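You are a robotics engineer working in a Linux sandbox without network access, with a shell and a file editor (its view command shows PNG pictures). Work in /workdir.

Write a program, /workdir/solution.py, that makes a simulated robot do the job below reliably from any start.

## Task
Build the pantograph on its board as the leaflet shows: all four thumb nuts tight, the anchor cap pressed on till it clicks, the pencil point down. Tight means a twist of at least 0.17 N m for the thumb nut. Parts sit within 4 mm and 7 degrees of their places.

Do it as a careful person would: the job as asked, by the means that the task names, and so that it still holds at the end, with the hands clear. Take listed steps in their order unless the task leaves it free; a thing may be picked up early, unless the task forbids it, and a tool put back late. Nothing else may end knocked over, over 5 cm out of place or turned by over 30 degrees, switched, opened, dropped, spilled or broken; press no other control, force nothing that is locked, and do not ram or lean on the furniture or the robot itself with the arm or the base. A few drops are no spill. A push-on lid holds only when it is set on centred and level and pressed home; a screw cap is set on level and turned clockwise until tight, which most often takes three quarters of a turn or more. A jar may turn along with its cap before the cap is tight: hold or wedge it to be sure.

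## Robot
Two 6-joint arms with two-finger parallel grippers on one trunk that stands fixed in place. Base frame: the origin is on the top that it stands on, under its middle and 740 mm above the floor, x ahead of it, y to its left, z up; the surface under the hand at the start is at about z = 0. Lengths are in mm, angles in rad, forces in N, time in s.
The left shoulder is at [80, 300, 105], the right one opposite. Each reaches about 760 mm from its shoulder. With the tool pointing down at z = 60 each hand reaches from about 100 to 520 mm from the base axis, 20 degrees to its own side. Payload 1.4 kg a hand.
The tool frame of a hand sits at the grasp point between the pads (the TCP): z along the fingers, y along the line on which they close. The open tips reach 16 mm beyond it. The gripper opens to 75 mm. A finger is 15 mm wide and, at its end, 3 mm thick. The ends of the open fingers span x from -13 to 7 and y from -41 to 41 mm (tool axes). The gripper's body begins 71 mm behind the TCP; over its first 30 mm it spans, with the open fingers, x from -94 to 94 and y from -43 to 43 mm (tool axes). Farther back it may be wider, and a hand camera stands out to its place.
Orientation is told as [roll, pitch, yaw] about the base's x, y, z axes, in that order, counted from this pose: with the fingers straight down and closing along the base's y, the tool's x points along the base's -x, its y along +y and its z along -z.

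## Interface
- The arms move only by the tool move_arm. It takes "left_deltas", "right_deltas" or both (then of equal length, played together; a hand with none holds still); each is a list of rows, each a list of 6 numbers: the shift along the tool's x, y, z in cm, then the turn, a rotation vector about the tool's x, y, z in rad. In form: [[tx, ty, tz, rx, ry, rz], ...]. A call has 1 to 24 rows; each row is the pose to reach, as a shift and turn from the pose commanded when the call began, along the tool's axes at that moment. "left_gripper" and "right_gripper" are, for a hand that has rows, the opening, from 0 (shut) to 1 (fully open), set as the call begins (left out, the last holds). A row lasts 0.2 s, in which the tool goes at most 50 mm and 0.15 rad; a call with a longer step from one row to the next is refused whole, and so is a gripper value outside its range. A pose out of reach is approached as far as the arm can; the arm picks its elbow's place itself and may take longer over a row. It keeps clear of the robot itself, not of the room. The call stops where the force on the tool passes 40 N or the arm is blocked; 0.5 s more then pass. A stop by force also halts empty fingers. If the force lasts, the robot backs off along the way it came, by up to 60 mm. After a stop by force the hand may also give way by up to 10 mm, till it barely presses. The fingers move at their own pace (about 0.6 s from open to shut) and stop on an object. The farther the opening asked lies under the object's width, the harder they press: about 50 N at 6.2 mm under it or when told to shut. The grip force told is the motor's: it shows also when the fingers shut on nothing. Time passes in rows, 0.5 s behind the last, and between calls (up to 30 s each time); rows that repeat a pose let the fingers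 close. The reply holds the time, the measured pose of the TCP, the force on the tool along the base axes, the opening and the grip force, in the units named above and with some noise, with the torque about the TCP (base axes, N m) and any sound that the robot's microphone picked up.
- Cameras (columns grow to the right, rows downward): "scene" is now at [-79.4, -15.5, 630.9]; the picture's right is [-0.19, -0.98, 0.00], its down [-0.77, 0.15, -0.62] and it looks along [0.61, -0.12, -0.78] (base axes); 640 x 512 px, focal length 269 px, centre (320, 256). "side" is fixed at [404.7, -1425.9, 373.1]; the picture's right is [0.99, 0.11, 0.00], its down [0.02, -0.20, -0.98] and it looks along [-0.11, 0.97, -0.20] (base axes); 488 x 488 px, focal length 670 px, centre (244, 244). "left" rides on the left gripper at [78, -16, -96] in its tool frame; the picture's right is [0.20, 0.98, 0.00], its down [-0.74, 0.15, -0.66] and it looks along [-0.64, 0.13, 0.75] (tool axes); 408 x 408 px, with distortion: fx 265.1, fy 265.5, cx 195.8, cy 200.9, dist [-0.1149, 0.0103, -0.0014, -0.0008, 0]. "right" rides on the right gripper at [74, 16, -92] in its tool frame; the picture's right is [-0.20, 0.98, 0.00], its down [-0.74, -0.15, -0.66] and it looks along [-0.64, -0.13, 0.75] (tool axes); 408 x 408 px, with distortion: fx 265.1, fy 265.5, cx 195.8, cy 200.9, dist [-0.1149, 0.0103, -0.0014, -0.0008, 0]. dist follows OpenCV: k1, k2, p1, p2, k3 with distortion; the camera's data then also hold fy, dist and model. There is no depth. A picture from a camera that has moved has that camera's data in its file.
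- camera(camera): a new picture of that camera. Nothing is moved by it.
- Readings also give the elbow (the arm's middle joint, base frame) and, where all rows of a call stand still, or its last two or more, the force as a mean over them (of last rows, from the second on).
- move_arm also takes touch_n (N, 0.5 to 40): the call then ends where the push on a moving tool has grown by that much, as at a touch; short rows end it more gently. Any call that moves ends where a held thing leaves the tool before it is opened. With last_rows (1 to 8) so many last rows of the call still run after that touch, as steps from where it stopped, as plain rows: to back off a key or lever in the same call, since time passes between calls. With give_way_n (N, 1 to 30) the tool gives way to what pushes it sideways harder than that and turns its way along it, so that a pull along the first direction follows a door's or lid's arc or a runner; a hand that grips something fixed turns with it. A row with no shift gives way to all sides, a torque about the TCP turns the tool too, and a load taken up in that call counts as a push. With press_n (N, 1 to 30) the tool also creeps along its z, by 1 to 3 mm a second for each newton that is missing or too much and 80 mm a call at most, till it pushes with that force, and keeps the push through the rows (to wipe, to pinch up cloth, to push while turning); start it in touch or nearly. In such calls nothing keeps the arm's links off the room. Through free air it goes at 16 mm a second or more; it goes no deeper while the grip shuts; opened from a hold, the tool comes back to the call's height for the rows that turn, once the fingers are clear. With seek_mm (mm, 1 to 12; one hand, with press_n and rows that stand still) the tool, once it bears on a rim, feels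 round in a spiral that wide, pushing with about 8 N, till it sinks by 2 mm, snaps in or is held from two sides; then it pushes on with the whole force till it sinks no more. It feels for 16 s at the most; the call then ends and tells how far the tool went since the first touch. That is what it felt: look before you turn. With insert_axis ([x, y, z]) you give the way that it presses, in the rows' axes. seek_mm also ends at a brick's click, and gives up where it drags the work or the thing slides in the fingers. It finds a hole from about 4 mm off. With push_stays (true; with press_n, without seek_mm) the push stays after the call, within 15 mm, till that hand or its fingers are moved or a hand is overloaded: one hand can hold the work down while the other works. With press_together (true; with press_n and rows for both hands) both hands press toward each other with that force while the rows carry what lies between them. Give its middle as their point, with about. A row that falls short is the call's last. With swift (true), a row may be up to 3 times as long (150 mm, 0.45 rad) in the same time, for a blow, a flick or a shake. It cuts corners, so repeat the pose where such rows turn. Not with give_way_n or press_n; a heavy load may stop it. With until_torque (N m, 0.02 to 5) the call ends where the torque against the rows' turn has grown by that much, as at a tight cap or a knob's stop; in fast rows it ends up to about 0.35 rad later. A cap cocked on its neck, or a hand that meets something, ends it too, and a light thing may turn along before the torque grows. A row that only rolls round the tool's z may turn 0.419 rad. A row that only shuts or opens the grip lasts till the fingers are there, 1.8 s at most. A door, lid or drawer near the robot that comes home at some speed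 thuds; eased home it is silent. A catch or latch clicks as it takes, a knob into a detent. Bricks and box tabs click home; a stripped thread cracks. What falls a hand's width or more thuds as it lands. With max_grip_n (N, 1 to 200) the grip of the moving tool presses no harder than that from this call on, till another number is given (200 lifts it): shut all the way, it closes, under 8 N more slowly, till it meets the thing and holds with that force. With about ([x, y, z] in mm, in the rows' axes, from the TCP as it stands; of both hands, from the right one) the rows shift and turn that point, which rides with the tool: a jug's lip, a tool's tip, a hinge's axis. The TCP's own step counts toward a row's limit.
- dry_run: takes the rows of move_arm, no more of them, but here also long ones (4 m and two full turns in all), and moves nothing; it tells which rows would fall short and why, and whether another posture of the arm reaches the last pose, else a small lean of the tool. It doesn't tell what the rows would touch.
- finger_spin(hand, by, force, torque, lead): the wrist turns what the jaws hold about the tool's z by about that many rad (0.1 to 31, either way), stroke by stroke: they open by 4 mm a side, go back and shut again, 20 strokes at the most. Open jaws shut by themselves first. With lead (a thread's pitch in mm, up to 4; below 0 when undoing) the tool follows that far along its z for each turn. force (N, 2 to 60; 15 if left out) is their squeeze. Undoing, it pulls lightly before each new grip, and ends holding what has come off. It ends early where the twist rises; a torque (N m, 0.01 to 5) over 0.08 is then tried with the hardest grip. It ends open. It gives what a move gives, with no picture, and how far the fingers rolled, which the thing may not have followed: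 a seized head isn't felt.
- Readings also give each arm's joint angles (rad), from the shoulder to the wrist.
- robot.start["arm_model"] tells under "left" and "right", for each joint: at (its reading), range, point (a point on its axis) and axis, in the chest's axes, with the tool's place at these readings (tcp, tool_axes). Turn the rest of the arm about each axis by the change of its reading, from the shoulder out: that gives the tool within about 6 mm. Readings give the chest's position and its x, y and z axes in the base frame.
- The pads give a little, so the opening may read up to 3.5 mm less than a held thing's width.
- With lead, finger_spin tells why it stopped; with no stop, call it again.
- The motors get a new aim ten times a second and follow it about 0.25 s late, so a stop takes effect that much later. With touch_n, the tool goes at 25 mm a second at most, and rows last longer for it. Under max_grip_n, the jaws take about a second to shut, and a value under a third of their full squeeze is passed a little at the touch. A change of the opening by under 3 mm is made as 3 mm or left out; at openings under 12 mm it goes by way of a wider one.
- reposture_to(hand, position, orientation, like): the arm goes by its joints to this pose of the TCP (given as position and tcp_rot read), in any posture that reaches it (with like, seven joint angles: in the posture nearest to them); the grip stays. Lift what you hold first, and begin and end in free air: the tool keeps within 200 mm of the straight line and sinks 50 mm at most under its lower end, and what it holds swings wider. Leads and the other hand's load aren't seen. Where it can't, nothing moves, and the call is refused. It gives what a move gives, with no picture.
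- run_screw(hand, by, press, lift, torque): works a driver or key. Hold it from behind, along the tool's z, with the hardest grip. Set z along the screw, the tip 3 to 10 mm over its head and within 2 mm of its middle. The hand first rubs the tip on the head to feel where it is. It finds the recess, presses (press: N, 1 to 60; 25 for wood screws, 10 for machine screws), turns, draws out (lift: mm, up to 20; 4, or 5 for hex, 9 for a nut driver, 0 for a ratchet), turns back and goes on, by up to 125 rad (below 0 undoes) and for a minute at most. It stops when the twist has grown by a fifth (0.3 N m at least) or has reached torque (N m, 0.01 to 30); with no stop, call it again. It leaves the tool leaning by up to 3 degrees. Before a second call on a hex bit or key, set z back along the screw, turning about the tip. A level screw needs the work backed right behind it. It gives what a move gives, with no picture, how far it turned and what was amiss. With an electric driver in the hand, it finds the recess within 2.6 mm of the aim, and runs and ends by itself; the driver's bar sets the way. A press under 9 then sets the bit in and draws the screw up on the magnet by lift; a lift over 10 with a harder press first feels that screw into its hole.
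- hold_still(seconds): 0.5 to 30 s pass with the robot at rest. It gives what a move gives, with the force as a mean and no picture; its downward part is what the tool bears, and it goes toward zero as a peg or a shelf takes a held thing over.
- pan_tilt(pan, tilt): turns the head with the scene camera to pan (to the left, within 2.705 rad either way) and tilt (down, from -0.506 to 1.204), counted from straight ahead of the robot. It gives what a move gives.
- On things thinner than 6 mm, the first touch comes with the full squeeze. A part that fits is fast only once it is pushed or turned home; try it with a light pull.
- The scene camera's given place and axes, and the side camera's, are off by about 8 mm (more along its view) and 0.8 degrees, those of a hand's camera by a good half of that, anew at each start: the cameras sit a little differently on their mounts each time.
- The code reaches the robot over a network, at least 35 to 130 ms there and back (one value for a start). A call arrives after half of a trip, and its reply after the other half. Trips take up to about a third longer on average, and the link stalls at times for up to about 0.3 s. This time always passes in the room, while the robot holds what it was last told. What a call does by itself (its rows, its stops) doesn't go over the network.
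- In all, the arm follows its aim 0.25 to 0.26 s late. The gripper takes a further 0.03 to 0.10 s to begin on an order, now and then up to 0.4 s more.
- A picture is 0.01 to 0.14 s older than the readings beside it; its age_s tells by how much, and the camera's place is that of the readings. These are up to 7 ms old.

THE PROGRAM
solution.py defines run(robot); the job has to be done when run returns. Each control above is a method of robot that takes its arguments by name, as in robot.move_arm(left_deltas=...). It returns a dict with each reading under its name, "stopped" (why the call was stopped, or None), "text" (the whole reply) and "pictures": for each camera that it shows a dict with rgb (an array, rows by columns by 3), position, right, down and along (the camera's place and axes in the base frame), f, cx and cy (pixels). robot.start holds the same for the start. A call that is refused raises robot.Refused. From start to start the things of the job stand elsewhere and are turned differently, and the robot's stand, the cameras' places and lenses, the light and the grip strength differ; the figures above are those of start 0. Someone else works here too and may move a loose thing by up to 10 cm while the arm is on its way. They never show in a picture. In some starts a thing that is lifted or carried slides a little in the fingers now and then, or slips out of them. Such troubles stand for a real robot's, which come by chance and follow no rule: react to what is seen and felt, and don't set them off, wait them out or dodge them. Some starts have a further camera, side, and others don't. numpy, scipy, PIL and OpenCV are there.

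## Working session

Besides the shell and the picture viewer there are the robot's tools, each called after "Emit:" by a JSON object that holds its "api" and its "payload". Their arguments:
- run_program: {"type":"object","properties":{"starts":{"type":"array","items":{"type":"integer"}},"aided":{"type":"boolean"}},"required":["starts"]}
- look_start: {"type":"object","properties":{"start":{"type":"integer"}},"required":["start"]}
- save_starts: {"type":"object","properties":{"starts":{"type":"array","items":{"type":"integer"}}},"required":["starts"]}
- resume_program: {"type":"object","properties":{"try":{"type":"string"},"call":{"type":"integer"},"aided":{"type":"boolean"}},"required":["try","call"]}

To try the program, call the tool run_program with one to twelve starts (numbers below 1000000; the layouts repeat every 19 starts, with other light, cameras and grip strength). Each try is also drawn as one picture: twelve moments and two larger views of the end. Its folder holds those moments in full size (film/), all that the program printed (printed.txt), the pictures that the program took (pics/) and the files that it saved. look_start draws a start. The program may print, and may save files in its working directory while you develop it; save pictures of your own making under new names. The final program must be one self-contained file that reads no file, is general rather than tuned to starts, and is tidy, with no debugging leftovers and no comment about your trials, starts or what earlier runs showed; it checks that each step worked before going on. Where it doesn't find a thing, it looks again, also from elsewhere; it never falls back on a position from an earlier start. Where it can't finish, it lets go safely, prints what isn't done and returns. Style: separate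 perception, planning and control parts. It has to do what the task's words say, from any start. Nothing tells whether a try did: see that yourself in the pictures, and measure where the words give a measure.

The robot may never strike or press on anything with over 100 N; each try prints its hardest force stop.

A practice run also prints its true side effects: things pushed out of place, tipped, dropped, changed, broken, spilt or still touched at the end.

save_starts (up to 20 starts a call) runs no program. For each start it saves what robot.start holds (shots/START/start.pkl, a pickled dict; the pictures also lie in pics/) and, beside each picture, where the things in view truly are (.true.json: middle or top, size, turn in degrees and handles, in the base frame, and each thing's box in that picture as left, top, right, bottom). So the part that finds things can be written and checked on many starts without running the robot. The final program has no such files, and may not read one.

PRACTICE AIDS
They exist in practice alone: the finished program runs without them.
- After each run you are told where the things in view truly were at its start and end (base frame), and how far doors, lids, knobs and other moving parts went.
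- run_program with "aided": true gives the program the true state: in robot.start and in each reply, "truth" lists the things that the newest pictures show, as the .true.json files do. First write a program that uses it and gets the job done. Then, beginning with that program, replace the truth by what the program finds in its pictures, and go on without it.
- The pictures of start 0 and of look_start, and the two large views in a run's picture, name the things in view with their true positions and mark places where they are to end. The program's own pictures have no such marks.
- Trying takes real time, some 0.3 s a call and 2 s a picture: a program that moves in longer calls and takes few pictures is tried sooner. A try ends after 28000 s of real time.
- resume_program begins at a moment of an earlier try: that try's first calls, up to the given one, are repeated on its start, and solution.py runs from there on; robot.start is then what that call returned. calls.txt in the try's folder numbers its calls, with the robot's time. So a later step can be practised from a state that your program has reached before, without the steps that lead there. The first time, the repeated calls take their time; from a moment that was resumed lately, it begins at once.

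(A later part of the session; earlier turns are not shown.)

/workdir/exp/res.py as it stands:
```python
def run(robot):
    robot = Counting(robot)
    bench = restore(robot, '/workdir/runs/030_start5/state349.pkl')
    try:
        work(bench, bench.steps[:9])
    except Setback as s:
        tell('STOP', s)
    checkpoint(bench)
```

```bash
cd /workdir; wc -l src/*; cat build.sh res.sh
```

```text
      0 src/__pycache__
    163 src/a_geometry.py
    222 src/b_shapes.py
    179 src/c_world.py
    242 src/d_tracking.py
    289 src/e_finding.py
    230 src/f_bench.py
    278 src/g_planning.py
    246 src/h_control.py
    382 src/i_skills.py
    175 src/j_job.py
   2406 total
#!/bin/bash
# build.sh [experiment file] : development build with logging; build.sh final : the tidy program
cd /workdir
if [ "$1" = final ]; then cat src/[a-y]_*.py | grep -v '# DEV$' > solution.py
else cat src/[a-y]_*.py dev/hooks.py $1 > solution.py; fi
python -c "import ast;ast.parse(open('/workdir/solution.py').read())" && wc -l solution.py
#!/bin/bash
# res.sh RUN_S CALL [steps end] : build a program that resumes from a checkpoint
cd /workdir
cat > exp/res.py <<X
def run(robot):
    robot = Counting(robot)
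    bench = restore(robot, '/workdir/runs/${1/_/_start}/state$2.pkl')
    try:
        work(bench, bench.steps[:${3:-99}])
    except Setback as s:
        tell('STOP', s)
    checkpoint(bench)
X
./build.sh exp/res.pywc: src/__pycache__: Is a directory
```

```bash
cd /workdir; cat src/a_geometry.py src/b_shapes.py src/c_world.py
```

```text
"""Builds the pantograph of the leaflet with two soft-jointed arms and their hand cameras.

Lengths are in mm and angles in rad. A pose is a 4x4 matrix; a twist is a shift and a rotation vector.
"""
import contextlib
import functools
import itertools

import cv2
import numpy as np
from scipy.optimize import lsq_linear
from scipy.spatial import ConvexHull
from scipy.spatial.transform import Rotation


class Setback(Exception):
    """A step went otherwise than planned."""


# ======================================================================================================
# Geometry
# ======================================================================================================

X, Y, Z = np.eye(3)
MRAD = 1e-3
DEG = np.pi / 180


def shift(x=0.0, y=0.0, z=0.0):
    pose = np.eye(4)
    pose[:3, 3] = x, y, z
    return pose


def turn(vector):
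    pose = np.eye(4)
    pose[:3, :3] = cv2.Rodrigues(np.array(vector, float))[0]
    return pose


def pose_of(twist):
    return shift(*twist[:3]) @ turn(twist[3:])


def twist_of(pose):
    return np.r_[pose[:3, 3], Rotation.from_matrix(pose[:3, :3]).as_rotvec()]


def inverse(pose):
    back = np.eye(4)
    back[:3, :3] = pose[:3, :3].T
    back[:3, 3] = -pose[:3, 3] @ pose[:3, :3]
    return back


def carry(pose, points):
    return np.asarray(points, float) @ pose[:3, :3].T + pose[:3, 3]


def place_of(pose):
    return pose[:3, 3].copy()


def yaw_of(pose):
    return np.arctan2(pose[1, 0], pose[0, 0])


def adjoint(pose):
    """Takes a twist from the pose's own axes to those that the pose is given in."""
    rotation = pose[:3, :3]
    return np.block([[rotation, np.cross(pose[:3, 3], rotation.T).T], [np.zeros((3, 3)), rotation]])


def unit(vectors):
    return vectors / (np.linalg.norm(vectors, axis=-1, keepdims=True) + 1e-12)


def wrap(angle, period=2 * np.pi):
    return (angle + period / 2) % period - period / 2


def tilt_of(pose):
    return np.arccos(np.clip(pose[2, 2], -1, 1))


def about(point, pose):
    """The same movement as the pose, made about this point."""
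    return shift(*point) @ pose @ shift(*-np.asarray(point))


def apart(a, b):
    """The distance between two points as seen from above."""
    return np.linalg.norm((np.asarray(a)[..., :2] - np.asarray(b)[..., :2]), axis=-1)


def spread(*sigmas):
    return np.diag(np.square(np.array(sigmas, float)))


# ======================================================================================================
# Kinematics. Joints: base, shoulder, elbow, wrist pitch, wrist side, roll; at zero the upper arm is
# upright and the tool points down.
# ======================================================================================================

HANDS = ('left', 'right')
SIDE = {'left': 1, 'right': -1}
DOWN = np.diag([-1.0, 1.0, -1.0, 1.0])
JOINT_AXES = (Z, Y, Y, Y, X, Z)
LINKS = ((20, 0, 0), (0, 0, 264.05), (245, 0, 59.95), (0, 0, -73.95), (0, 0, 0), (-44, 0, -166.3))
JOINT_LOW = np.array([-2.5, -1.5, -1.536, -3.1, -1.53, -2.059])
JOINT_HIGH = np.array([2.5, 2.05, 1.483, -0.035, 1.53, 2.059])
STRAIGHT_ELBOW = -0.9


def arm_base(hand):
    return np.array([60.0, 300.0 * SIDE[hand], 105.0])


def links(hand, joints):
    """The pose of each link at its joint, and last that of the flange."""
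    pose = shift(*arm_base(hand))
    for angle, axis, link in zip(joints, JOINT_AXES, LINKS):
        pose = pose @ turn(axis * angle)
        yield pose
        pose = pose @ shift(*link)
    yield pose


def forward(hand, joints):
    """The tool's pose, and each joint's axis as a twist in the base frame (6x6)."""
    poses, screws = list(links(hand, joints)), []
    for pose, axis in zip(poses, JOINT_AXES):
        (x, y, z), (a, b, c) = pose[:3, 3], pose[:3, :3] @ axis
        screws.append((y * c - z * b, z * a - x * c, x * b - y * a, a, b, c))
    return poses[-1] @ DOWN, np.array(screws).T


def joints_for(hand, tools):
    """The joint angles for poses of the tool; beyond reach, those of the arm stretched toward it."""
    flange = tools @ DOWN
    x, y, z = np.moveaxis(flange[..., :3, 3] - flange[..., :3, :3] @ LINKS[5] - arm_base(hand), -1, 0)
    base = np.arctan2(y, x)
    cos, sin = np.cos(base)[..., None], np.sin(base)[..., None]
    ahead, across = cos * flange[..., 0, :] + sin * flange[..., 1, :], cos * flange[..., 1, :] - sin * flange[..., 0, :]
    pitch = np.arctan2(ahead[..., 2], flange[..., 2, 2])
    out, up = np.hypot(x, y) - LINKS[0][0] - LINKS[3][2] * np.sin(pitch), z - LINKS[3][2] * np.cos(pitch)
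    upper, fore, span = LINKS[1][2], np.linalg.norm(LINKS[2]), np.hypot(out, up)
    shoulder = np.arctan2(out, up) - np.arccos(np.clip((upper ** 2 + span ** 2 - fore ** 2) / (2 * upper * span), -1, 1))
    forearm = (np.arctan2(out - upper * np.sin(shoulder), up - upper * np.cos(shoulder))
               - np.arctan2(LINKS[2][0], LINKS[2][2]))
    return np.stack([base, shoulder, forearm - shoulder, pitch - forearm,
                     -np.arcsin(np.clip(across[..., 2], -1, 1)), np.arctan2(across[..., 0], across[..., 1])], -1)


def joint_margin(joints):
    """How far the joints are from their stops, and the elbow from being nearly straight."""
    return np.minimum(np.minimum(joints - JOINT_LOW, JOINT_HIGH - joints).min(-1), (joints[..., 2] - STRAIGHT_ELBOW) / 2)


def read_pose(reply, hand):
    pose = shift(*reply[hand + '_position'])
    pose[:3, :3] = Rotation.from_euler('xyz', reply[hand + '_tcp_rot']).as_matrix()
    return pose @ DOWN


# ======================================================================================================
# What the things look like: convex solids with a colour each
# ======================================================================================================

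# Lightness, redness and yellowness, as logarithms against the grey of the table.
TONES = {
    'table': (0, 0, 0), 'walnut': (0, 0.27, 0.22), 'walnut pocket': (-0.6, 0.27, 0.22), 'ring': (0, 0.72, 0.15),
    'pine': (0.3, 0.12, 0.22), 'pine pocket': (-0.1, 0.14, 0.25), 'beech': (0.25, 0.24, 0.24),
    'hole': (-0.8, 0.25, 0.3), 'brass': (-0.1, 0.22, 0.85), 'black': (-0.9, 0, 0), 'red': (-0.4, 0.85, 0.05),
    'blue': (-0.3, -0.65, -0.4), 'steel': (0, 0, 0), 'paper': (0.8, 0, 0), 'gripper': (-0.7, 0, 0),
}
MATERIALS = list(TONES)
TONE_TABLE = np.array([TONES[name] for name in MATERIALS], float)
TONE_OF_RGB = np.array([[1 / 3, 1 / 3, 1 / 3], [1, -1, 0], [0, 1, -1]])
TONE_TRUST = np.array([0.3, 1.0, 1.0])

BOARD_TOP, POCKET_FLOOR = 20.0, 11.0
PINE_TOP = 18.0
HEAD_HEIGHT, PIVOT_HEIGHT = 18.0, 42.0
SEAT = POCKET_FLOOR + HEAD_HEIGHT
BAR_PITCH, BAR_WIDTH, BAR_THICKNESS = 95.0, 22.0, 8.0
NUT_RADIUS, NUT_HEIGHT, NUT_COLLAR = 12.5, 14.0, 5.0
CAP_RADIUS, CAP_HEIGHT = 9.0, 18.0
PENCIL_RADIUS, PENCIL_LENGTH = 5.5, 80.0
ANCHOR_TOP = 46.0
RAIL_TOP = 26.0

# The joints of the linkage on the board: x runs along its long side to the right, y away from the robot.
HALF = BAR_PITCH / np.sqrt(2)
SITES = {'left': (-HALF, 5), 'top': (0, 5 + HALF), 'right': (HALF, 5), 'tracer': (0, 5 - HALF),
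         'anchor': (-2 * HALF, 5 - HALF), 'pencil': (2 * HALF, 5 - HALF)}
JOINT_SITES = ('left', 'top', 'right', 'tracer')
TRAY_POCKETS = [(x, 5) for x in (-84, -28, 28, 84)]
TRAY_PEGS = [(x, -70) for x in (-84, -28, 28, 84)] + [(-28, 76)]
TUBE_SITE, TUBE_FLOOR, TUBE_TOP = (28, 76), 4.0, 40.0


class Solid:
    """A convex solid, with points along its edges. weight tells how well its outline can be measured."""

    def __init__(self, vertices, material, step=2.0, weight=1.0, flat=False):
        self.vertices = np.array(vertices, float)
        self.material, self.weight, self.flat = MATERIALS.index(material), weight, flat
        hull = ConvexHull(self.vertices)
        self.planes = hull.equations[np.unique(hull.equations.round(3) + 0.0, axis=0, return_index=True)[1]]
        self.middle = (self.vertices.min(0) + self.vertices.max(0)) / 2
        self.radius = np.linalg.norm(self.vertices - self.middle, axis=1).max()
        rows = []
        for face, neighbours in enumerate(hull.neighbors):
            for corner, other in enumerate(neighbours):
                first, second = hull.equations[[face, other], :3]
                if other > face and first @ second < 1 - 1e-7:
                    a, b = self.vertices[np.delete(hull.simplices[face], corner)]
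                    length = np.linalg.norm(b - a)
                    count = max(1, round(length / step)) if length > 0.3 else 0
                    rows += [(a + (b - a) * (k + 0.5) / count, (b - a) / length, first, second) for k in range(count)]
        self.edges = np.array(rows)
        self.triangles = self.vertices[hull.simplices]


def skin_of(solids, step):
    """Points all over the solids, about a step apart."""
    points = []
    for a, b, c in np.vstack([solid.triangles for solid in solids]):
        count = int(max(np.linalg.norm([b - a, c - a, c - b], axis=1)) / step * 1.5) + 1
        points += [a + (b - a) * i / count + (c - a) * j / count for i in range(count + 1) for j in range(count + 1 - i)]
    points = np.array(points)[np.unique(np.round(np.array(points) / step), axis=0, return_index=True)[1]]
    return np.vstack([points] + [solid.vertices for solid in solids])


def ring(radius, z, sides=24, at=(0, 0), phase=0.0):
    angles = phase + np.arange(sides) * 2 * np.pi / sides
    return np.c_[at[0] + radius * np.cos(angles), at[1] + radius * np.sin(angles), np.full(sides, z)]


def lathe(profile, material, sides=24, at=(0, 0), phase=0.0, **options):
    return Solid(np.vstack([ring(radius, z, sides, at, phase) for radius, z in profile]), material, **options)


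def spot(radius, z, material, sides=16, at=(0, 0), phase=0.0, layer=1, **options):
    """A mark on a flat face."""
    return lathe([(radius, z - 0.03 * layer), (radius, z + 0.03 * layer)], material, sides, at, phase, flat=True,
                 **options)


def box(xs, ys, zs, material, **options):
    return Solid(list(itertools.product(xs, ys, zs)), material, **options)


def hex_pocket(at, top, material):
    return spot(10.6, top, material, 6, at, 30 * DEG, layer=3, weight=0)


def board_solids():
    tracer, anchor = SITES['tracer'], SITES['anchor']
    return [box((-165.2, 165.2), (-105.2, 105.2), (0, BOARD_TOP), 'walnut', step=7),
            box((94.0, 160.6), (-99.5, -28.95), (BOARD_TOP - 0.1, BOARD_TOP + 0.1), 'paper', step=7, flat=True),
            spot(17.1, BOARD_TOP, 'ring', 32, tracer, step=4), spot(13.45, BOARD_TOP, 'walnut', 32, tracer, layer=2, step=4),
            lathe([(12.8, BOARD_TOP), (12.8, 22), (9, 25)], 'brass', 24, anchor, weight=0),
            lathe([(9, 25), (9, SEAT)], 'brass', 24, anchor, weight=0),
            lathe([(2.9, SEAT), (2.9, ANCHOR_TOP - 1.5), (2, ANCHOR_TOP)], 'brass', 12, anchor, weight=0),
            *[hex_pocket(SITES[site], BOARD_TOP, 'walnut pocket') for site in JOINT_SITES]]


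def tray_solids():
    """The board that the small parts come on."""
    return [box((-120, 120), (-110, 110), (0, PINE_TOP), 'pine', step=7),
            lathe([(9.5, PINE_TOP), (9.5, TUBE_TOP)], 'pine', 12, TUBE_SITE, weight=0),
            *[lathe([(2.5, PINE_TOP), (2.5, 24)], 'pine', 6, site, weight=0) for site in TRAY_PEGS],
            *[hex_pocket(site, PINE_TOP, 'pine pocket') for site in TRAY_POCKETS]]


def rack_solids():
    """The board that the bars come on."""
    return [box((-120, 120), (-110, 110), (0, PINE_TOP), 'pine', step=7),
            *[box((x - 4, x + 4), (-100, 100), (PINE_TOP, RAIL_TOP), 'pine', step=7, weight=0) for x in (-35, 35)]]


def leaflet_solids():
    """It leans back on its lower edge."""
    return [Solid([(x, y + thickness, z) for x in (-210, 210) for y, z in ((0, 0), (143, 265)) for thickness in (0, 3)],
                  'paper', step=12)]


def stand_solids():
    """The head's mast and the arms' feet with their plates."""
    feet = [arm_base(hand)[:2] for hand in HANDS]
    return [lathe([(70, 0), (70, 60)], 'gripper', 12, (-30, 0), step=50, weight=0),
            lathe([(40, 0), (40, 400)], 'gripper', 12, (-50, 0), step=50, weight=0),
            *[lathe([(72, 0), (72, 150)], 'gripper', 12, foot, step=50, weight=0) for foot in feet],
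            *[box((x - 42, x + 42), (y - 150, y + 150), (0, 6), 'gripper', step=50, weight=0) for x, y in feet]]


def pivot_solids(material):
    return [lathe([(9.15, 0.1), (9.15, HEAD_HEIGHT - 0.4)], material, 6, phase=30 * DEG),
            lathe([(2.9, HEAD_HEIGHT - 1), (2.9, PIVOT_HEIGHT - 12)], 'steel', 12, weight=0),
            lathe([(2.9, PIVOT_HEIGHT - 12), (2.9, PIVOT_HEIGHT - 1), (2.2, PIVOT_HEIGHT)], 'steel', 12, weight=0.4)]


def nut_solids():
    """A disc on a narrow collar."""
    return [lathe([(12.1, NUT_COLLAR), (12.1, NUT_HEIGHT)], 'brass', 32),
            lathe([(6, 0), (6, NUT_COLLAR)], 'brass', 16),
            spot(2.4, NUT_HEIGHT, 'hole', 12), spot(2.4, 0, 'hole', 12)]


def cap_solids():
    return [lathe([(8.7, 0), (8.7, 15), (6.2, 16.8), (2, CAP_HEIGHT)], 'blue'), spot(3.0, 0, 'hole', 12, weight=0.5)]


def pencil_solids():
    return [lathe([(5.2, 12), (5.2, PENCIL_LENGTH - 1), (4.2, PENCIL_LENGTH)], 'black', step=3),
            lathe([(0.5, 0), (5.2, 12)], 'beech', 12, weight=0),
            lathe([(5.3, 61), (5.3, 64)], 'brass', 24, weight=0.5)]


def bar_solids(holes, socket=None):
    ends = [min(holes), max(holes) if socket is None else socket]
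    solids = [Solid(np.vstack([ring(BAR_WIDTH / 2, z, 20, (x, 0), 9 * DEG) for x in ends for z in (0, BAR_THICKNESS)]),
                    'beech', step=4)]
    solids += [spot(3.7, z, 'hole', at=(x, 0)) for x in holes for z in (0, BAR_THICKNESS)]
    if socket is not None:
        solids += [lathe([(10.5, BAR_THICKNESS), (10.5, 22)], 'brass', at=(socket, 0), step=3),
                   spot(6.0, 22, 'hole', at=(socket, 0), weight=0)]
    return solids


# Four sections of a finger from its tip up, in tool axes with the jaws shut.
FINGER = np.array([[(6.5, 0, 13.85), (6.5, 2.6, 13.85), (-5.8, 0, 13.85), (-5.8, 1.5, 13.85)],
                   [(6.8, 0.66, -13.4), (6.8, 7.3, -13.4), (-33.4, 0.7, -19.05), (-33.4, 6, -19.05)],
                   [(6.9, 2.5, -45.4), (6.9, 20.6, -45.4), (-74.3, 1.55, -42.6), (-74.3, 23.2, -42.6)],
                   [(8, 2.5, -64), (8, 30, -64), (-76, 1.55, -64), (-76, 33, -64)]])


def finger_solids(side):
    sections = FINGER * [1, side, 1]
    return [Solid(np.vstack(sections[k:k + 2]), 'gripper', step=step, weight=weight)
            for k, step, weight in ((0, 1.5, 1), (1, 3, 1), (2, 8, 0))]


def palm_solids():
    return [box((-94, 8), (-55, 55), (-100, -64), 'gripper', step=10, weight=0)]


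def housing_solids():
    """The gripper's body with its camera, and the wrist, for keeping clear."""
    return [box((-94, 96), (-45, 45), (-125, -70), 'gripper', step=50, weight=0),
            box((-85, 8), (-50, 50), (-85, -62), 'gripper', step=50, weight=0),
            box((-86, -2), (-42, 42), (-250, -125), 'gripper', step=50, weight=0)]


class Kind:
    """What parts of one sort have in common. The first solid is the one that it is known by. turns is how many equal
    ways it can stand (0: round), rests are the tilts in degrees that it stays lying at, and zone tells where it is
    gripped: for a bar the places along it, else from what height to what height."""

    def __init__(self, solids, turns, width, rests, zone):
        self.solids, self.turns, self.width, self.rests, self.zone = solids, turns, width, rests, zone
        self.is_bar, self.is_pivot = width == BAR_WIDTH, turns == 6
        self.middle = solids[0].middle
        self.colours = list(dict.fromkeys(MATERIALS[solid.material] for solid in solids if solid.weight == 1 and not solid.flat))
        self.skin = skin_of([solid for solid in solids if not solid.flat], 5)
        self.equals = np.array([turn(Z * 2 * np.pi * k / (turns or 24)) for k in range(turns or 24)])

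    def lying(self, attitude):
        """The pose with this attitude in which the part touches the plane z = 0 with its middle over the origin."""
        x, y, _ = attitude[:3, :3] @ self.middle
        return shift(-x, -y, -(self.skin @ attitude[2, :3]).min()) @ attitude


KINDS = {
    'black pivot': Kind(pivot_solids('black'), 6, 6, (0, 90), (HEAD_HEIGHT + 2, None)),
    'tracer pivot': Kind(pivot_solids('red'), 6, 6, (0, 90), (HEAD_HEIGHT + 2, None)),
    'plain long bar': Kind(bar_solids((-95, 0, 95)), 2, BAR_WIDTH, (0,), (0, -18, 18, -55, 55, -72, 72)),
    'socket bar': Kind(bar_solids((-95, 0), 95), 1, BAR_WIDTH, (0,), (18, 0, 55, -18, -55, -70)),
    'short bar': Kind(bar_solids((-47.5, 47.5)), 2, BAR_WIDTH, (0,), (0, -15, 15)),
    'thumb nut': Kind(nut_solids(), 0, 2 * NUT_RADIUS, (0, 90, 180), (3.0, NUT_HEIGHT - 1.8)),
    'anchor cap': Kind(cap_solids(), 0, 2 * CAP_RADIUS, (0, 90), (3.5, CAP_HEIGHT - 2)),
    'pencil': Kind(pencil_solids(), 0, 2 * PENCIL_RADIUS, (90,), (60.0, None)),
}


# ======================================================================================================
# The estimate: where everything is, and how each arm errs, in one Kalman filter
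# ======================================================================================================

class Body:
    """A rigid thing. Its pose is counted from its parent: another body, an arm's model or None for the base frame."""

    def __init__(self, name, solids, parent=None, pose=None, slot=None):
        self.name, self.solids, self.parent, self.pose, self.slot = name, solids, parent, pose, slot

    @property
    def known(self):
        return self.pose is not None

    @property
    def kind(self):
        return KINDS[self.name]

    def rides_on(self, other):
        return self.parent is other or (isinstance(self.parent, Body) and self.parent.rides_on(other))


class ArmModel:
    """The true joint angles are the read ones plus an offset, a sag under the arm's weight, a play and a slack
    that is new with every move. The arm's foot is a little off, too."""
    SAG_JOINTS = (1, 2, 3, 4)
    MASSES = {1: 1.2, 2: 1.0, 3: 0.45, 5: 0.8}
    PLAY = np.array([3.5, 1.6, 1.0, 1.2, 2.1, 1.5]) * MRAD
    MEAN = np.r_[np.array([0, 5, 0, 0, 0, 0, 0.8, 0.6, 11, 8]) * MRAD, -PLAY, np.zeros(6), 0, 0, -1.8, 0, -13 * MRAD, 0]
    SIGMA = np.r_[np.array([22, 14, 20, 30, 22, 35, 1, 3, 6, 4] + [0.6] * 6 + [0.9] * 6) * MRAD, 1.2, 1.8, 1.5, 4 * MRAD, 4 * MRAD, 0]
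    SLACK, JOINT_TERMS, FOOT = slice(16, 22), slice(0, 22), slice(22, 28)

    def __init__(self, hand, slot, joints):
        self.hand, self.slot, self.joints = hand, slot, joints
        self.errors, self.play = self.MEAN.copy(), np.zeros(6)
        self.last = None, None

    def gravity(self, joints):
        """The torque of the arm's own weight on each joint, in N m."""
        screws, poses, torque = forward(self.hand, joints)[1], list(links(self.hand, joints)), np.zeros(6)
        for index, mass in self.MASSES.items():
            x, y, _ = carry(poses[index], np.array(LINKS[index]) * 0.5)
            torque[:index + 1] += mass * 9.81e-3 * np.array([0, 0, -1, -y, x, 0]) @ screws[:, :index + 1]
        return torque

    def terms(self, joints, play):
        return np.c_[np.eye(6), np.diag(self.gravity(joints))[:, self.SAG_JOINTS], np.diag(play), np.eye(6)]

    def true_joints(self, joints):
        return joints + self.terms(joints, self.play) @ self.errors[self.JOINT_TERMS]

    def foot(self):
        base = shift(*arm_base(self.hand))
        return base @ pose_of(self.errors[self.FOOT]) @ inverse(base)

    def tool(self, joints=None):
        """Where the tool truly is when the motors read these angles, or their present ones."""
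        joints = self.joints if joints is None else joints
        key = joints.tobytes(), self.play.tobytes(), self.errors.tobytes()
        if key != self.last[0]:
            self.last = key, self.foot() @ forward(self.hand, self.true_joints(joints))[0]
        return self.last[1]

    def sensitivity(self):
        screws = adjoint(self.foot()) @ forward(self.hand, self.true_joints(self.joints))[1]
        return np.c_[screws @ self.terms(self.joints, self.play), adjoint(shift(*arm_base(self.hand)))]

    def joints_to_read(self, tool):
        """What the motors read when the tool truly stands at this pose."""
        true = joints = joints_for(self.hand, inverse(self.foot()) @ tool)
        for _ in range(2):
            joints = joints + true - self.true_joints(joints)
        return joints

    def joints_roughly(self, tools):
        """The same for many poses at once, with the errors of a usual posture."""
        usual = np.array([0, 0.5, 0.2, -0.7, 0, 0])
        return joints_for(self.hand, inverse(self.foot()) @ tools) + usual - self.true_joints(usual)


class World:
    def __init__(self):
        self.covariance = np.zeros((0, 0))
        self.bodies, self.arms = [], {}

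    def reserve(self, covariance):
        start, size = len(self.covariance), len(covariance)
        self.covariance = np.pad(self.covariance, (0, size))
        self.covariance[start:, start:] = covariance
        return slice(start, start + size)

    def add_arm(self, hand, joints):
        self.arms[hand] = ArmModel(hand, self.reserve(np.diag(ArmModel.SIGMA ** 2)), joints)
        return self.arms[hand]

    def add(self, name, solids, parent=None, pose=None, covariance=np.zeros((6, 6))):
        self.bodies.append(Body(name, solids, parent, pose, self.reserve(covariance)))
        return self.bodies[-1]

    def pose(self, body):
        if body is None:
            return np.eye(4)
        return body.tool() if isinstance(body, ArmModel) else self.pose(body.parent) @ body.pose

    def sensitivity(self, body):
        """How the filter's state moves the body, as a twist in the base frame."""
        if body is None:
            return np.zeros((6, len(self.covariance)))
        if isinstance(body, ArmModel):
            matrix = self.sensitivity(None)
            matrix[:, body.slot] = body.sensitivity()
            return matrix
        matrix = self.sensitivity(body.parent)
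        matrix[:, body.slot] += adjoint(self.pose(body))
        return matrix

    def between(self, reference, body):
        """The body's pose from the reference, and how the state moves it along the body's own axes."""
        pose = self.pose(body)
        return (inverse(self.pose(reference)) @ pose,
                adjoint(inverse(pose)) @ (self.sensitivity(body) - self.sensitivity(reference)))

    def put(self, body, parent, pose, covariance):
        """Starts a body's estimate afresh."""
        body.parent, body.pose = parent, pose
        self.covariance[body.slot, :] = self.covariance[:, body.slot] = 0
        self.covariance[body.slot, body.slot] = covariance

    def hand_over(self, body, parent):
        """From now on the body moves with this parent."""
        body.pose, matrix = self.between(parent, body)
        body.parent = parent
        self.covariance[body.slot, :] = matrix @ self.covariance
        self.covariance[:, body.slot] = self.covariance @ matrix.T

    def restate(self, body, change):
        """Takes other axes for a body that looks the same in them."""
        matrix = adjoint(inverse(change))
        body.pose = body.pose @ change
        self.covariance[body.slot, :] = matrix @ self.covariance[body.slot, :]
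        self.covariance[:, body.slot] = self.covariance[:, body.slot] @ matrix.T

    def doubt(self, body, covariance):
        self.covariance[body.slot, body.slot] += covariance

    def arm_moved(self, hand, joints):
        arm = self.arms[hand]
        step = joints - arm.joints
        arm.joints, arm.play = joints, np.clip(arm.play + step / arm.PLAY, -1, 1)
        keep = np.exp(-np.abs(step).sum() - np.minimum(0.04 + np.abs(step) / 0.01, 0.25))
        index = np.arange(arm.slot.start, arm.slot.stop)[arm.SLACK]
        arm.errors[arm.SLACK] *= keep
        self.covariance[index, :] *= keep[:, None]
        self.covariance[:, index] *= keep
        self.covariance[index, index] += (1 - keep ** 2) * arm.SIGMA[arm.SLACK] ** 2

    def fuse(self, reference, body, seen, information, floor):
        """Takes in a measured pose of the body from the reference; information may lack some directions."""
        step = np.zeros(len(self.covariance))
        for _ in range(3):
            expected, matrix = self.between(reference, body)
            cross = self.covariance @ matrix.T
            gain = cross @ np.linalg.solve(np.eye(6) + information @ (matrix @ cross + floor), information)
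            change = gain @ (twist_of(inverse(expected) @ seen) + matrix @ step) - step
            self.nudge(change)
            step += change
            if np.abs(matrix @ change)[3:].max() < 0.01:
                break
        self.covariance -= gain @ cross.T
        self.covariance = (self.covariance + self.covariance.T) / 2

    def nudge(self, change):
        for arm in self.arms.values():
            arm.errors += change[arm.slot]
        for body in self.bodies:
            if body.known and change[body.slot].any():
                body.pose = body.pose @ pose_of(change[body.slot])
```

```bash
cd /workdir; cat src/h_control.py
```

```text
# ======================================================================================================
# Control: soft joints with friction
# ======================================================================================================

ROW_TIME, MOST_ROWS, ROW_SHIFT, ROW_TURN = 0.2, 24, 48.0, 0.145
FAST, STEADY, SLOW = 190.0, 60.0, 25.0
JOINT_LAG = np.array([0.06, 0.05, 0.05, 0.14, 0.14, 0.14])
STIFFNESS = np.array([80.0, 80.0, 80.0, 10.0, 10.0, 10.0])
PULSE_GAIN = np.array([0.2, 0.6, 0.47, 0.35, 0.37, 0.36])
THREAD_LEAD = 1.25


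def friction_band(joints):
    """How far the command has to lead each joint, upward and downward, to make it move."""
    out = 2.64 * np.sin(joints[1]) - 0.8
    middle, half = np.array([0, 0, -3, 0, 0, 0]), np.array([5, 18 + 4.5 * out, 18, 17, 15, 14])
    return (middle + half) * MRAD, (middle - half) * MRAD


def pulse_for(joints, change):
    """How far one row has to swing out to leave each joint moved by a few mrad."""
    out = 2.64 * np.sin(joints[1]) - 0.8
    up, down = np.array([10, 28.5 + 8.6 * out, 23, 12, 20, 17]), -np.array([10, 37 + 10 * out, 27, 24, 27, 24])
    return np.where(np.abs(change) < 0.3 * MRAD, 0, np.where(change > 0, up, down) * MRAD + change / PULSE_GAIN)


def eased(angle, step):
    """The angle row by row, as much of it as one call can take, with gentle ends."""
    count = min(int(angle / step) + 1, MOST_ROWS - 2)
    return np.cumsum(np.r_[0.5, np.ones(count - 1), 0.5]) * min(step, angle / count)


class Hand:
    """One arm. Poses given to it are true ones. aim is what the motors were last told; a stop changes that for both
    arms, and it is then not known."""

    def __init__(self, robot, world, name):
        self.robot, self.world, self.name = robot, world, name
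        start = robot.start
        self.model = world.add_arm(name, joints_for(name, read_pose(start, name)))
        mount = inverse(read_pose(start, name)) @ camera_pose(start['pictures'][name])
        self.camera = world.add('camera', [], self.model, mount, spread(3.7, 3.7, 4, 0.005, 0.005, 0.005))
        self.fingers = [world.add('finger', finger_solids(side), self.model, np.eye(4)) for side in (1, -1)]
        self.palm = world.add('palm', palm_solids(), self.model, np.eye(4))
        self.aim, self.held, self.other, self.parked, self.finger_looks = None, None, None, False, 0
        self.stiction = np.zeros((2, 6))
        self.note(start)

    @property
    def joints(self):
        return self.model.joints

    @property
    def tool(self):
        return self.model.tool()

    def note(self, reply):
        self.reply, self.width = reply, reply[self.name + '_gripper_width']
        self.squeeze = reply[self.name + '_grasp_force']
        self.world.arm_moved(self.name, joints_for(self.name, read_pose(reply, self.name)))
        for finger, side in zip(self.fingers, (1, -1)):
            finger.pose = shift(0, side * self.width / 2, 0)

    def call(self, control, **arguments):
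        try:
            self.note(control(**arguments))
        except self.robot.Refused as refusal:
            self.aim = self.other.aim = None
            raise Setback(f'a move of the {self.name} arm was refused: {refusal}')

    def synchronise(self):
        """Tells the motors the pose that they read, so that the command is known again."""
        self.aim = self.joints.clip(JOINT_LOW + 0.01, JOINT_HIGH - 0.01)
        pose = forward(self.name, self.aim)[0]
        angles = Rotation.from_matrix((pose @ DOWN)[:3, :3]).as_euler('xyz')
        self.call(self.robot.reposture_to, hand=self.name, position=place_of(pose).tolist(), orientation=angles.tolist())

    def send(self, aims, width=None, **options):
        """Plays joint commands, one a row; a step too long for a row takes several. True if a stop that was asked
        for has ended it."""
        if self.aim is None:
            self.synchronise()
        rows, last = [], self.aim
        for aim in np.clip(aims, JOINT_LOW + 0.004, JOINT_HIGH - 0.004):
            step = twist_of(inverse(forward(self.name, last)[0]) @ forward(self.name, aim)[0])
            count = int(max(np.linalg.norm(step[:3]) / ROW_SHIFT, np.linalg.norm(step[3:]) / ROW_TURN)) + 1
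            rows += list(np.linspace(last, aim, count + (count > 1) + 1)[1:])
            last = aim
        if width is not None:
            options[self.name + '_gripper'] = float(np.clip(width / OPEN_WIDTH, 0, 1))
        for chunk in np.array_split(rows, -(-len(rows) // MOST_ROWS)):
            back = inverse(forward(self.name, self.aim)[0])
            deltas = [(twist_of(back @ forward(self.name, aim)[0]) * [0.1, 0.1, 0.1, 1, 1, 1]).tolist() for aim in chunk]
            before = self.joints.copy(), self.aim  # DEV
            self.call(self.robot.move_arm, **{self.name + '_deltas': deltas}, **options)
            self.aim = chunk[-1]
            log_move(self, before, chunk)  # DEV
            if 'as far as the arm can' in self.reply['text']: say('SHORT', self.reply['text'][:400], chunk[-1])  # DEV
            stop = self.reply['stopped'] or ('out of reach' if 'as far as the arm can' in self.reply['text'] else None)
            if stop:
                self.aim = self.other.aim = None
                if 'until_torque' in options and 'torque' in stop:
                    return True
                raise Setback(f'the {self.name} arm was stopped: {stop}')
        return False

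    def leading(self, path):
        """The commands under which the joints follow a path in spite of their friction and lag."""
        path = np.array(path)
        steps = np.diff(np.vstack([self.joints, path]), axis=0)
        way = np.clip(np.cumsum(steps, 0) - np.cumsum(np.vstack([np.zeros((3, 6)), steps]), 0)[:-3], -1, 1)
        way = np.where(np.abs(path - self.joints).max(0) < 1.5 * MRAD, 0, np.clip(way / MRAD, -1, 1))
        up, down = np.array([friction_band(joints) for joints in path]).transpose(1, 0, 2)
        aims = path + np.where(way > 0, up, -down) * way
        aims[:-1] += JOINT_LAG / ROW_TIME * steps[1:]
        return list(aims)

    def follow(self, path, width=None):
        """Runs through joint readings, one a row, and rests at the last with no strain on the joints."""
        aims = self.leading(path)
        self.send(aims + [aims[-1], path[-1]], width)

    def pace(self, waypoints, speed, start=None):
        """Joint readings row by row along straight lines in joint space, easing in and out."""
        points = np.array([self.joints if start is None else start] + list(waypoints))
        poses = [forward(self.name, joints)[0] for joints in points]
        costs = [max(np.linalg.norm(twist[:3]), 330 * np.linalg.norm(twist[3:]), 300 * np.abs(b - a).max(), 1e-6)
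                 for twist, a, b in zip([twist_of(inverse(p) @ q) for p, q in zip(poses, poses[1:])], points, points[1:])]
        marks = np.r_[0, np.cumsum(costs)]
        count = int(marks[-1] / (speed * ROW_TIME)) + 1
        steps = np.r_[0.5, np.ones(count - 1), 0.5, 0.2] if speed > SLOW else np.ones(count)
        at = np.cumsum(steps) / steps.sum() * marks[-1]
        return np.array([np.interp(at, marks, column) for column in points.T]).T

    def line(self, goal, start=None):
        """Joint readings along the tool's straight way to a pose; it leans outward where it must."""
        start = self.tool if start is None else start
        twist = twist_of(inverse(start) @ goal)
        count = int(max(np.linalg.norm(twist[:3]) / 12, np.linalg.norm(twist[3:]) / 0.1)) + 1
        return [self.nearest(start @ pose_of(twist * k / count)) for k in range(1, count + 1)]

    def nearest(self, tool):
        """Joint readings for the tool's place, with the least outward lean that brings it within reach."""
        for lean in np.arange(50) * DEG:
            joints = self.model.joints_to_read(about(place_of(tool), leaning_out(self, place_of(tool), lean)) @ tool)
            if joint_margin(joints) >= 0.02:
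                return joints
        raise Setback(f'the {self.name} hand cannot reach')

    def glide(self, goal, speed=SLOW, width=None):
        self.follow(self.pace(self.line(goal), speed), width)

    def error_at(self, goal, point, joints=None):
        """The twist from the tool to the goal at a point that rides with it, and how the joints change it."""
        joints = self.joints if joints is None else joints
        tool = self.model.tool(joints)
        here = carry(tool, point)
        error = np.r_[carry(goal, point) - here, twist_of(goal @ inverse(tool))[3:]]
        return error, adjoint(shift(*-here)) @ forward(self.name, self.model.true_joints(joints))[1]

    def jog(self, change):
        """Moves the joints a little; small changes are made by a pulse whose size is learnt as it goes."""
        here = self.joints
        if np.abs(change).max() > 16 * MRAD:
            return self.follow([here + change / 2, here + change])
        way, pulse = (change < 0).astype(int), pulse_for(here, change)
        self.send([here, here + pulse + np.sign(pulse) * self.stiction[way, range(6)], here])
        short = np.sign(pulse) * (change - (self.joints - here)) / PULSE_GAIN
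        self.stiction[way, range(6)] = (self.stiction[way, range(6)] + 0.5 * short.clip(-0.008, 0.008)).clip(-0.01, 0.025)

    def correct(self, error, rates, tolerance):
        """One jog toward less error, with the wrist alone where that is enough; False if none is needed."""
        if np.all(np.abs(error) < tolerance):
            return False
        room = np.array([np.minimum(JOINT_LOW + 0.025 - self.joints, 0), np.maximum(JOINT_HIGH - 0.025 - self.joints, 0)])
        for chosen in ([3], [4], [5], [3, 4], [3, 4, 5], [1, 3, 4, 5], [0, 3, 4, 5], [0, 1, 3, 4, 5], [0, 1, 2, 3, 4, 5]):
            change = np.zeros(6)
            change[chosen] = lsq_linear(rates[:, chosen] / tolerance[:, None], error / tolerance, room[:, chosen], 'bvls').x
            if np.all(np.abs(error - rates @ change) < 0.7 * tolerance):
                break
        self.jog(change)
        return True

    def trim(self, goal, point, tolerance, tries=6):
        for _ in range(tries):
            if not self.correct(*self.error_at(goal, point), tolerance):
                return

    def sunk(self, depth, point):
        """The joint readings after the shoulder alone has lowered a point of the tool by this much."""
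        joints, goal = self.joints.copy(), carry(self.tool, point)[2] - depth
        for _ in range(3):
            x, y, z = carry(self.model.tool(joints), point) - arm_base(self.name)
            joints[1] += (z + arm_base(self.name)[2] - goal) / (np.hypot(x, y) - LINKS[0][0])
        return joints

    def sink(self, depth, point, push=0.0, speed=12.0):
        """Lowers a point of the tool by the shoulder alone, while friction holds the other joints. If it is held up
        at the end of its way, it bears down with about push newtons."""
        count = int(abs(depth) / (speed * ROW_TIME)) + 1
        lever = np.linalg.norm((carry(self.tool, point) - arm_base(self.name))[:2]) / 1000
        goal = self.sunk(depth, point) + np.eye(6)[1] * push * lever / STIFFNESS[1]
        aims = self.leading(np.linspace(self.joints, goal, count + 1)[1:])
        self.send(aims + aims[-1:])

    def press(self, point, forces):
        """Bears down at a point of the tool with each force in turn till something snaps in; tells whether it has."""
        start, rates, last = self.joints, self.error_at(self.tool, point)[1][2] / 1000, 0.0
        for force in forces:
            aims = [start - rates * share / STIFFNESS for share in np.linspace(last, force, 3)[1:]]
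            with contextlib.suppress(Setback):
                self.send(aims + aims[-1:] * 2)
            last, heard = force, self.reply['text'].partition('heard')[2]
            snapped = 'snap' in heard or 'click' in heard
            say('press', force, self.reply[self.name + '_contact_force'], heard)  # DEV
            if snapped or self.aim is None:
                break
        if self.aim is not None:
            self.send(list(np.linspace(self.aim, self.joints, 4)[1:]))
        return snapped

    def screw(self, centre, angle, step):
        """Joint readings that take the tool clockwise round an upright thread, easing in, as far as the arm can go."""
        path = []
        for turned in eased(angle, step):
            screwed = shift(0, 0, -turned * THREAD_LEAD / (2 * np.pi)) @ about(centre, turn(-Z * turned))
            joints = self.model.joints_to_read(screwed @ self.tool)
            if joint_margin(joints) < 0.02:
                break
            path.append(joints)
        return np.array(path).reshape(-1, 6)

    def relax(self, width=None, rows=1, **options):
        self.send([self.joints] * rows, width, **options)

    def set_width(self, width, **options):
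        self.send([self.joints if self.aim is None else self.aim] * 2, width, **options)


def camera_pose(picture):
    left, _, right = np.linalg.svd(np.array([picture['right'], picture['down'], picture['along']], float).T)
    pose = shift(*picture['position'])
    pose[:3, :3] = left @ right
    return pose
```

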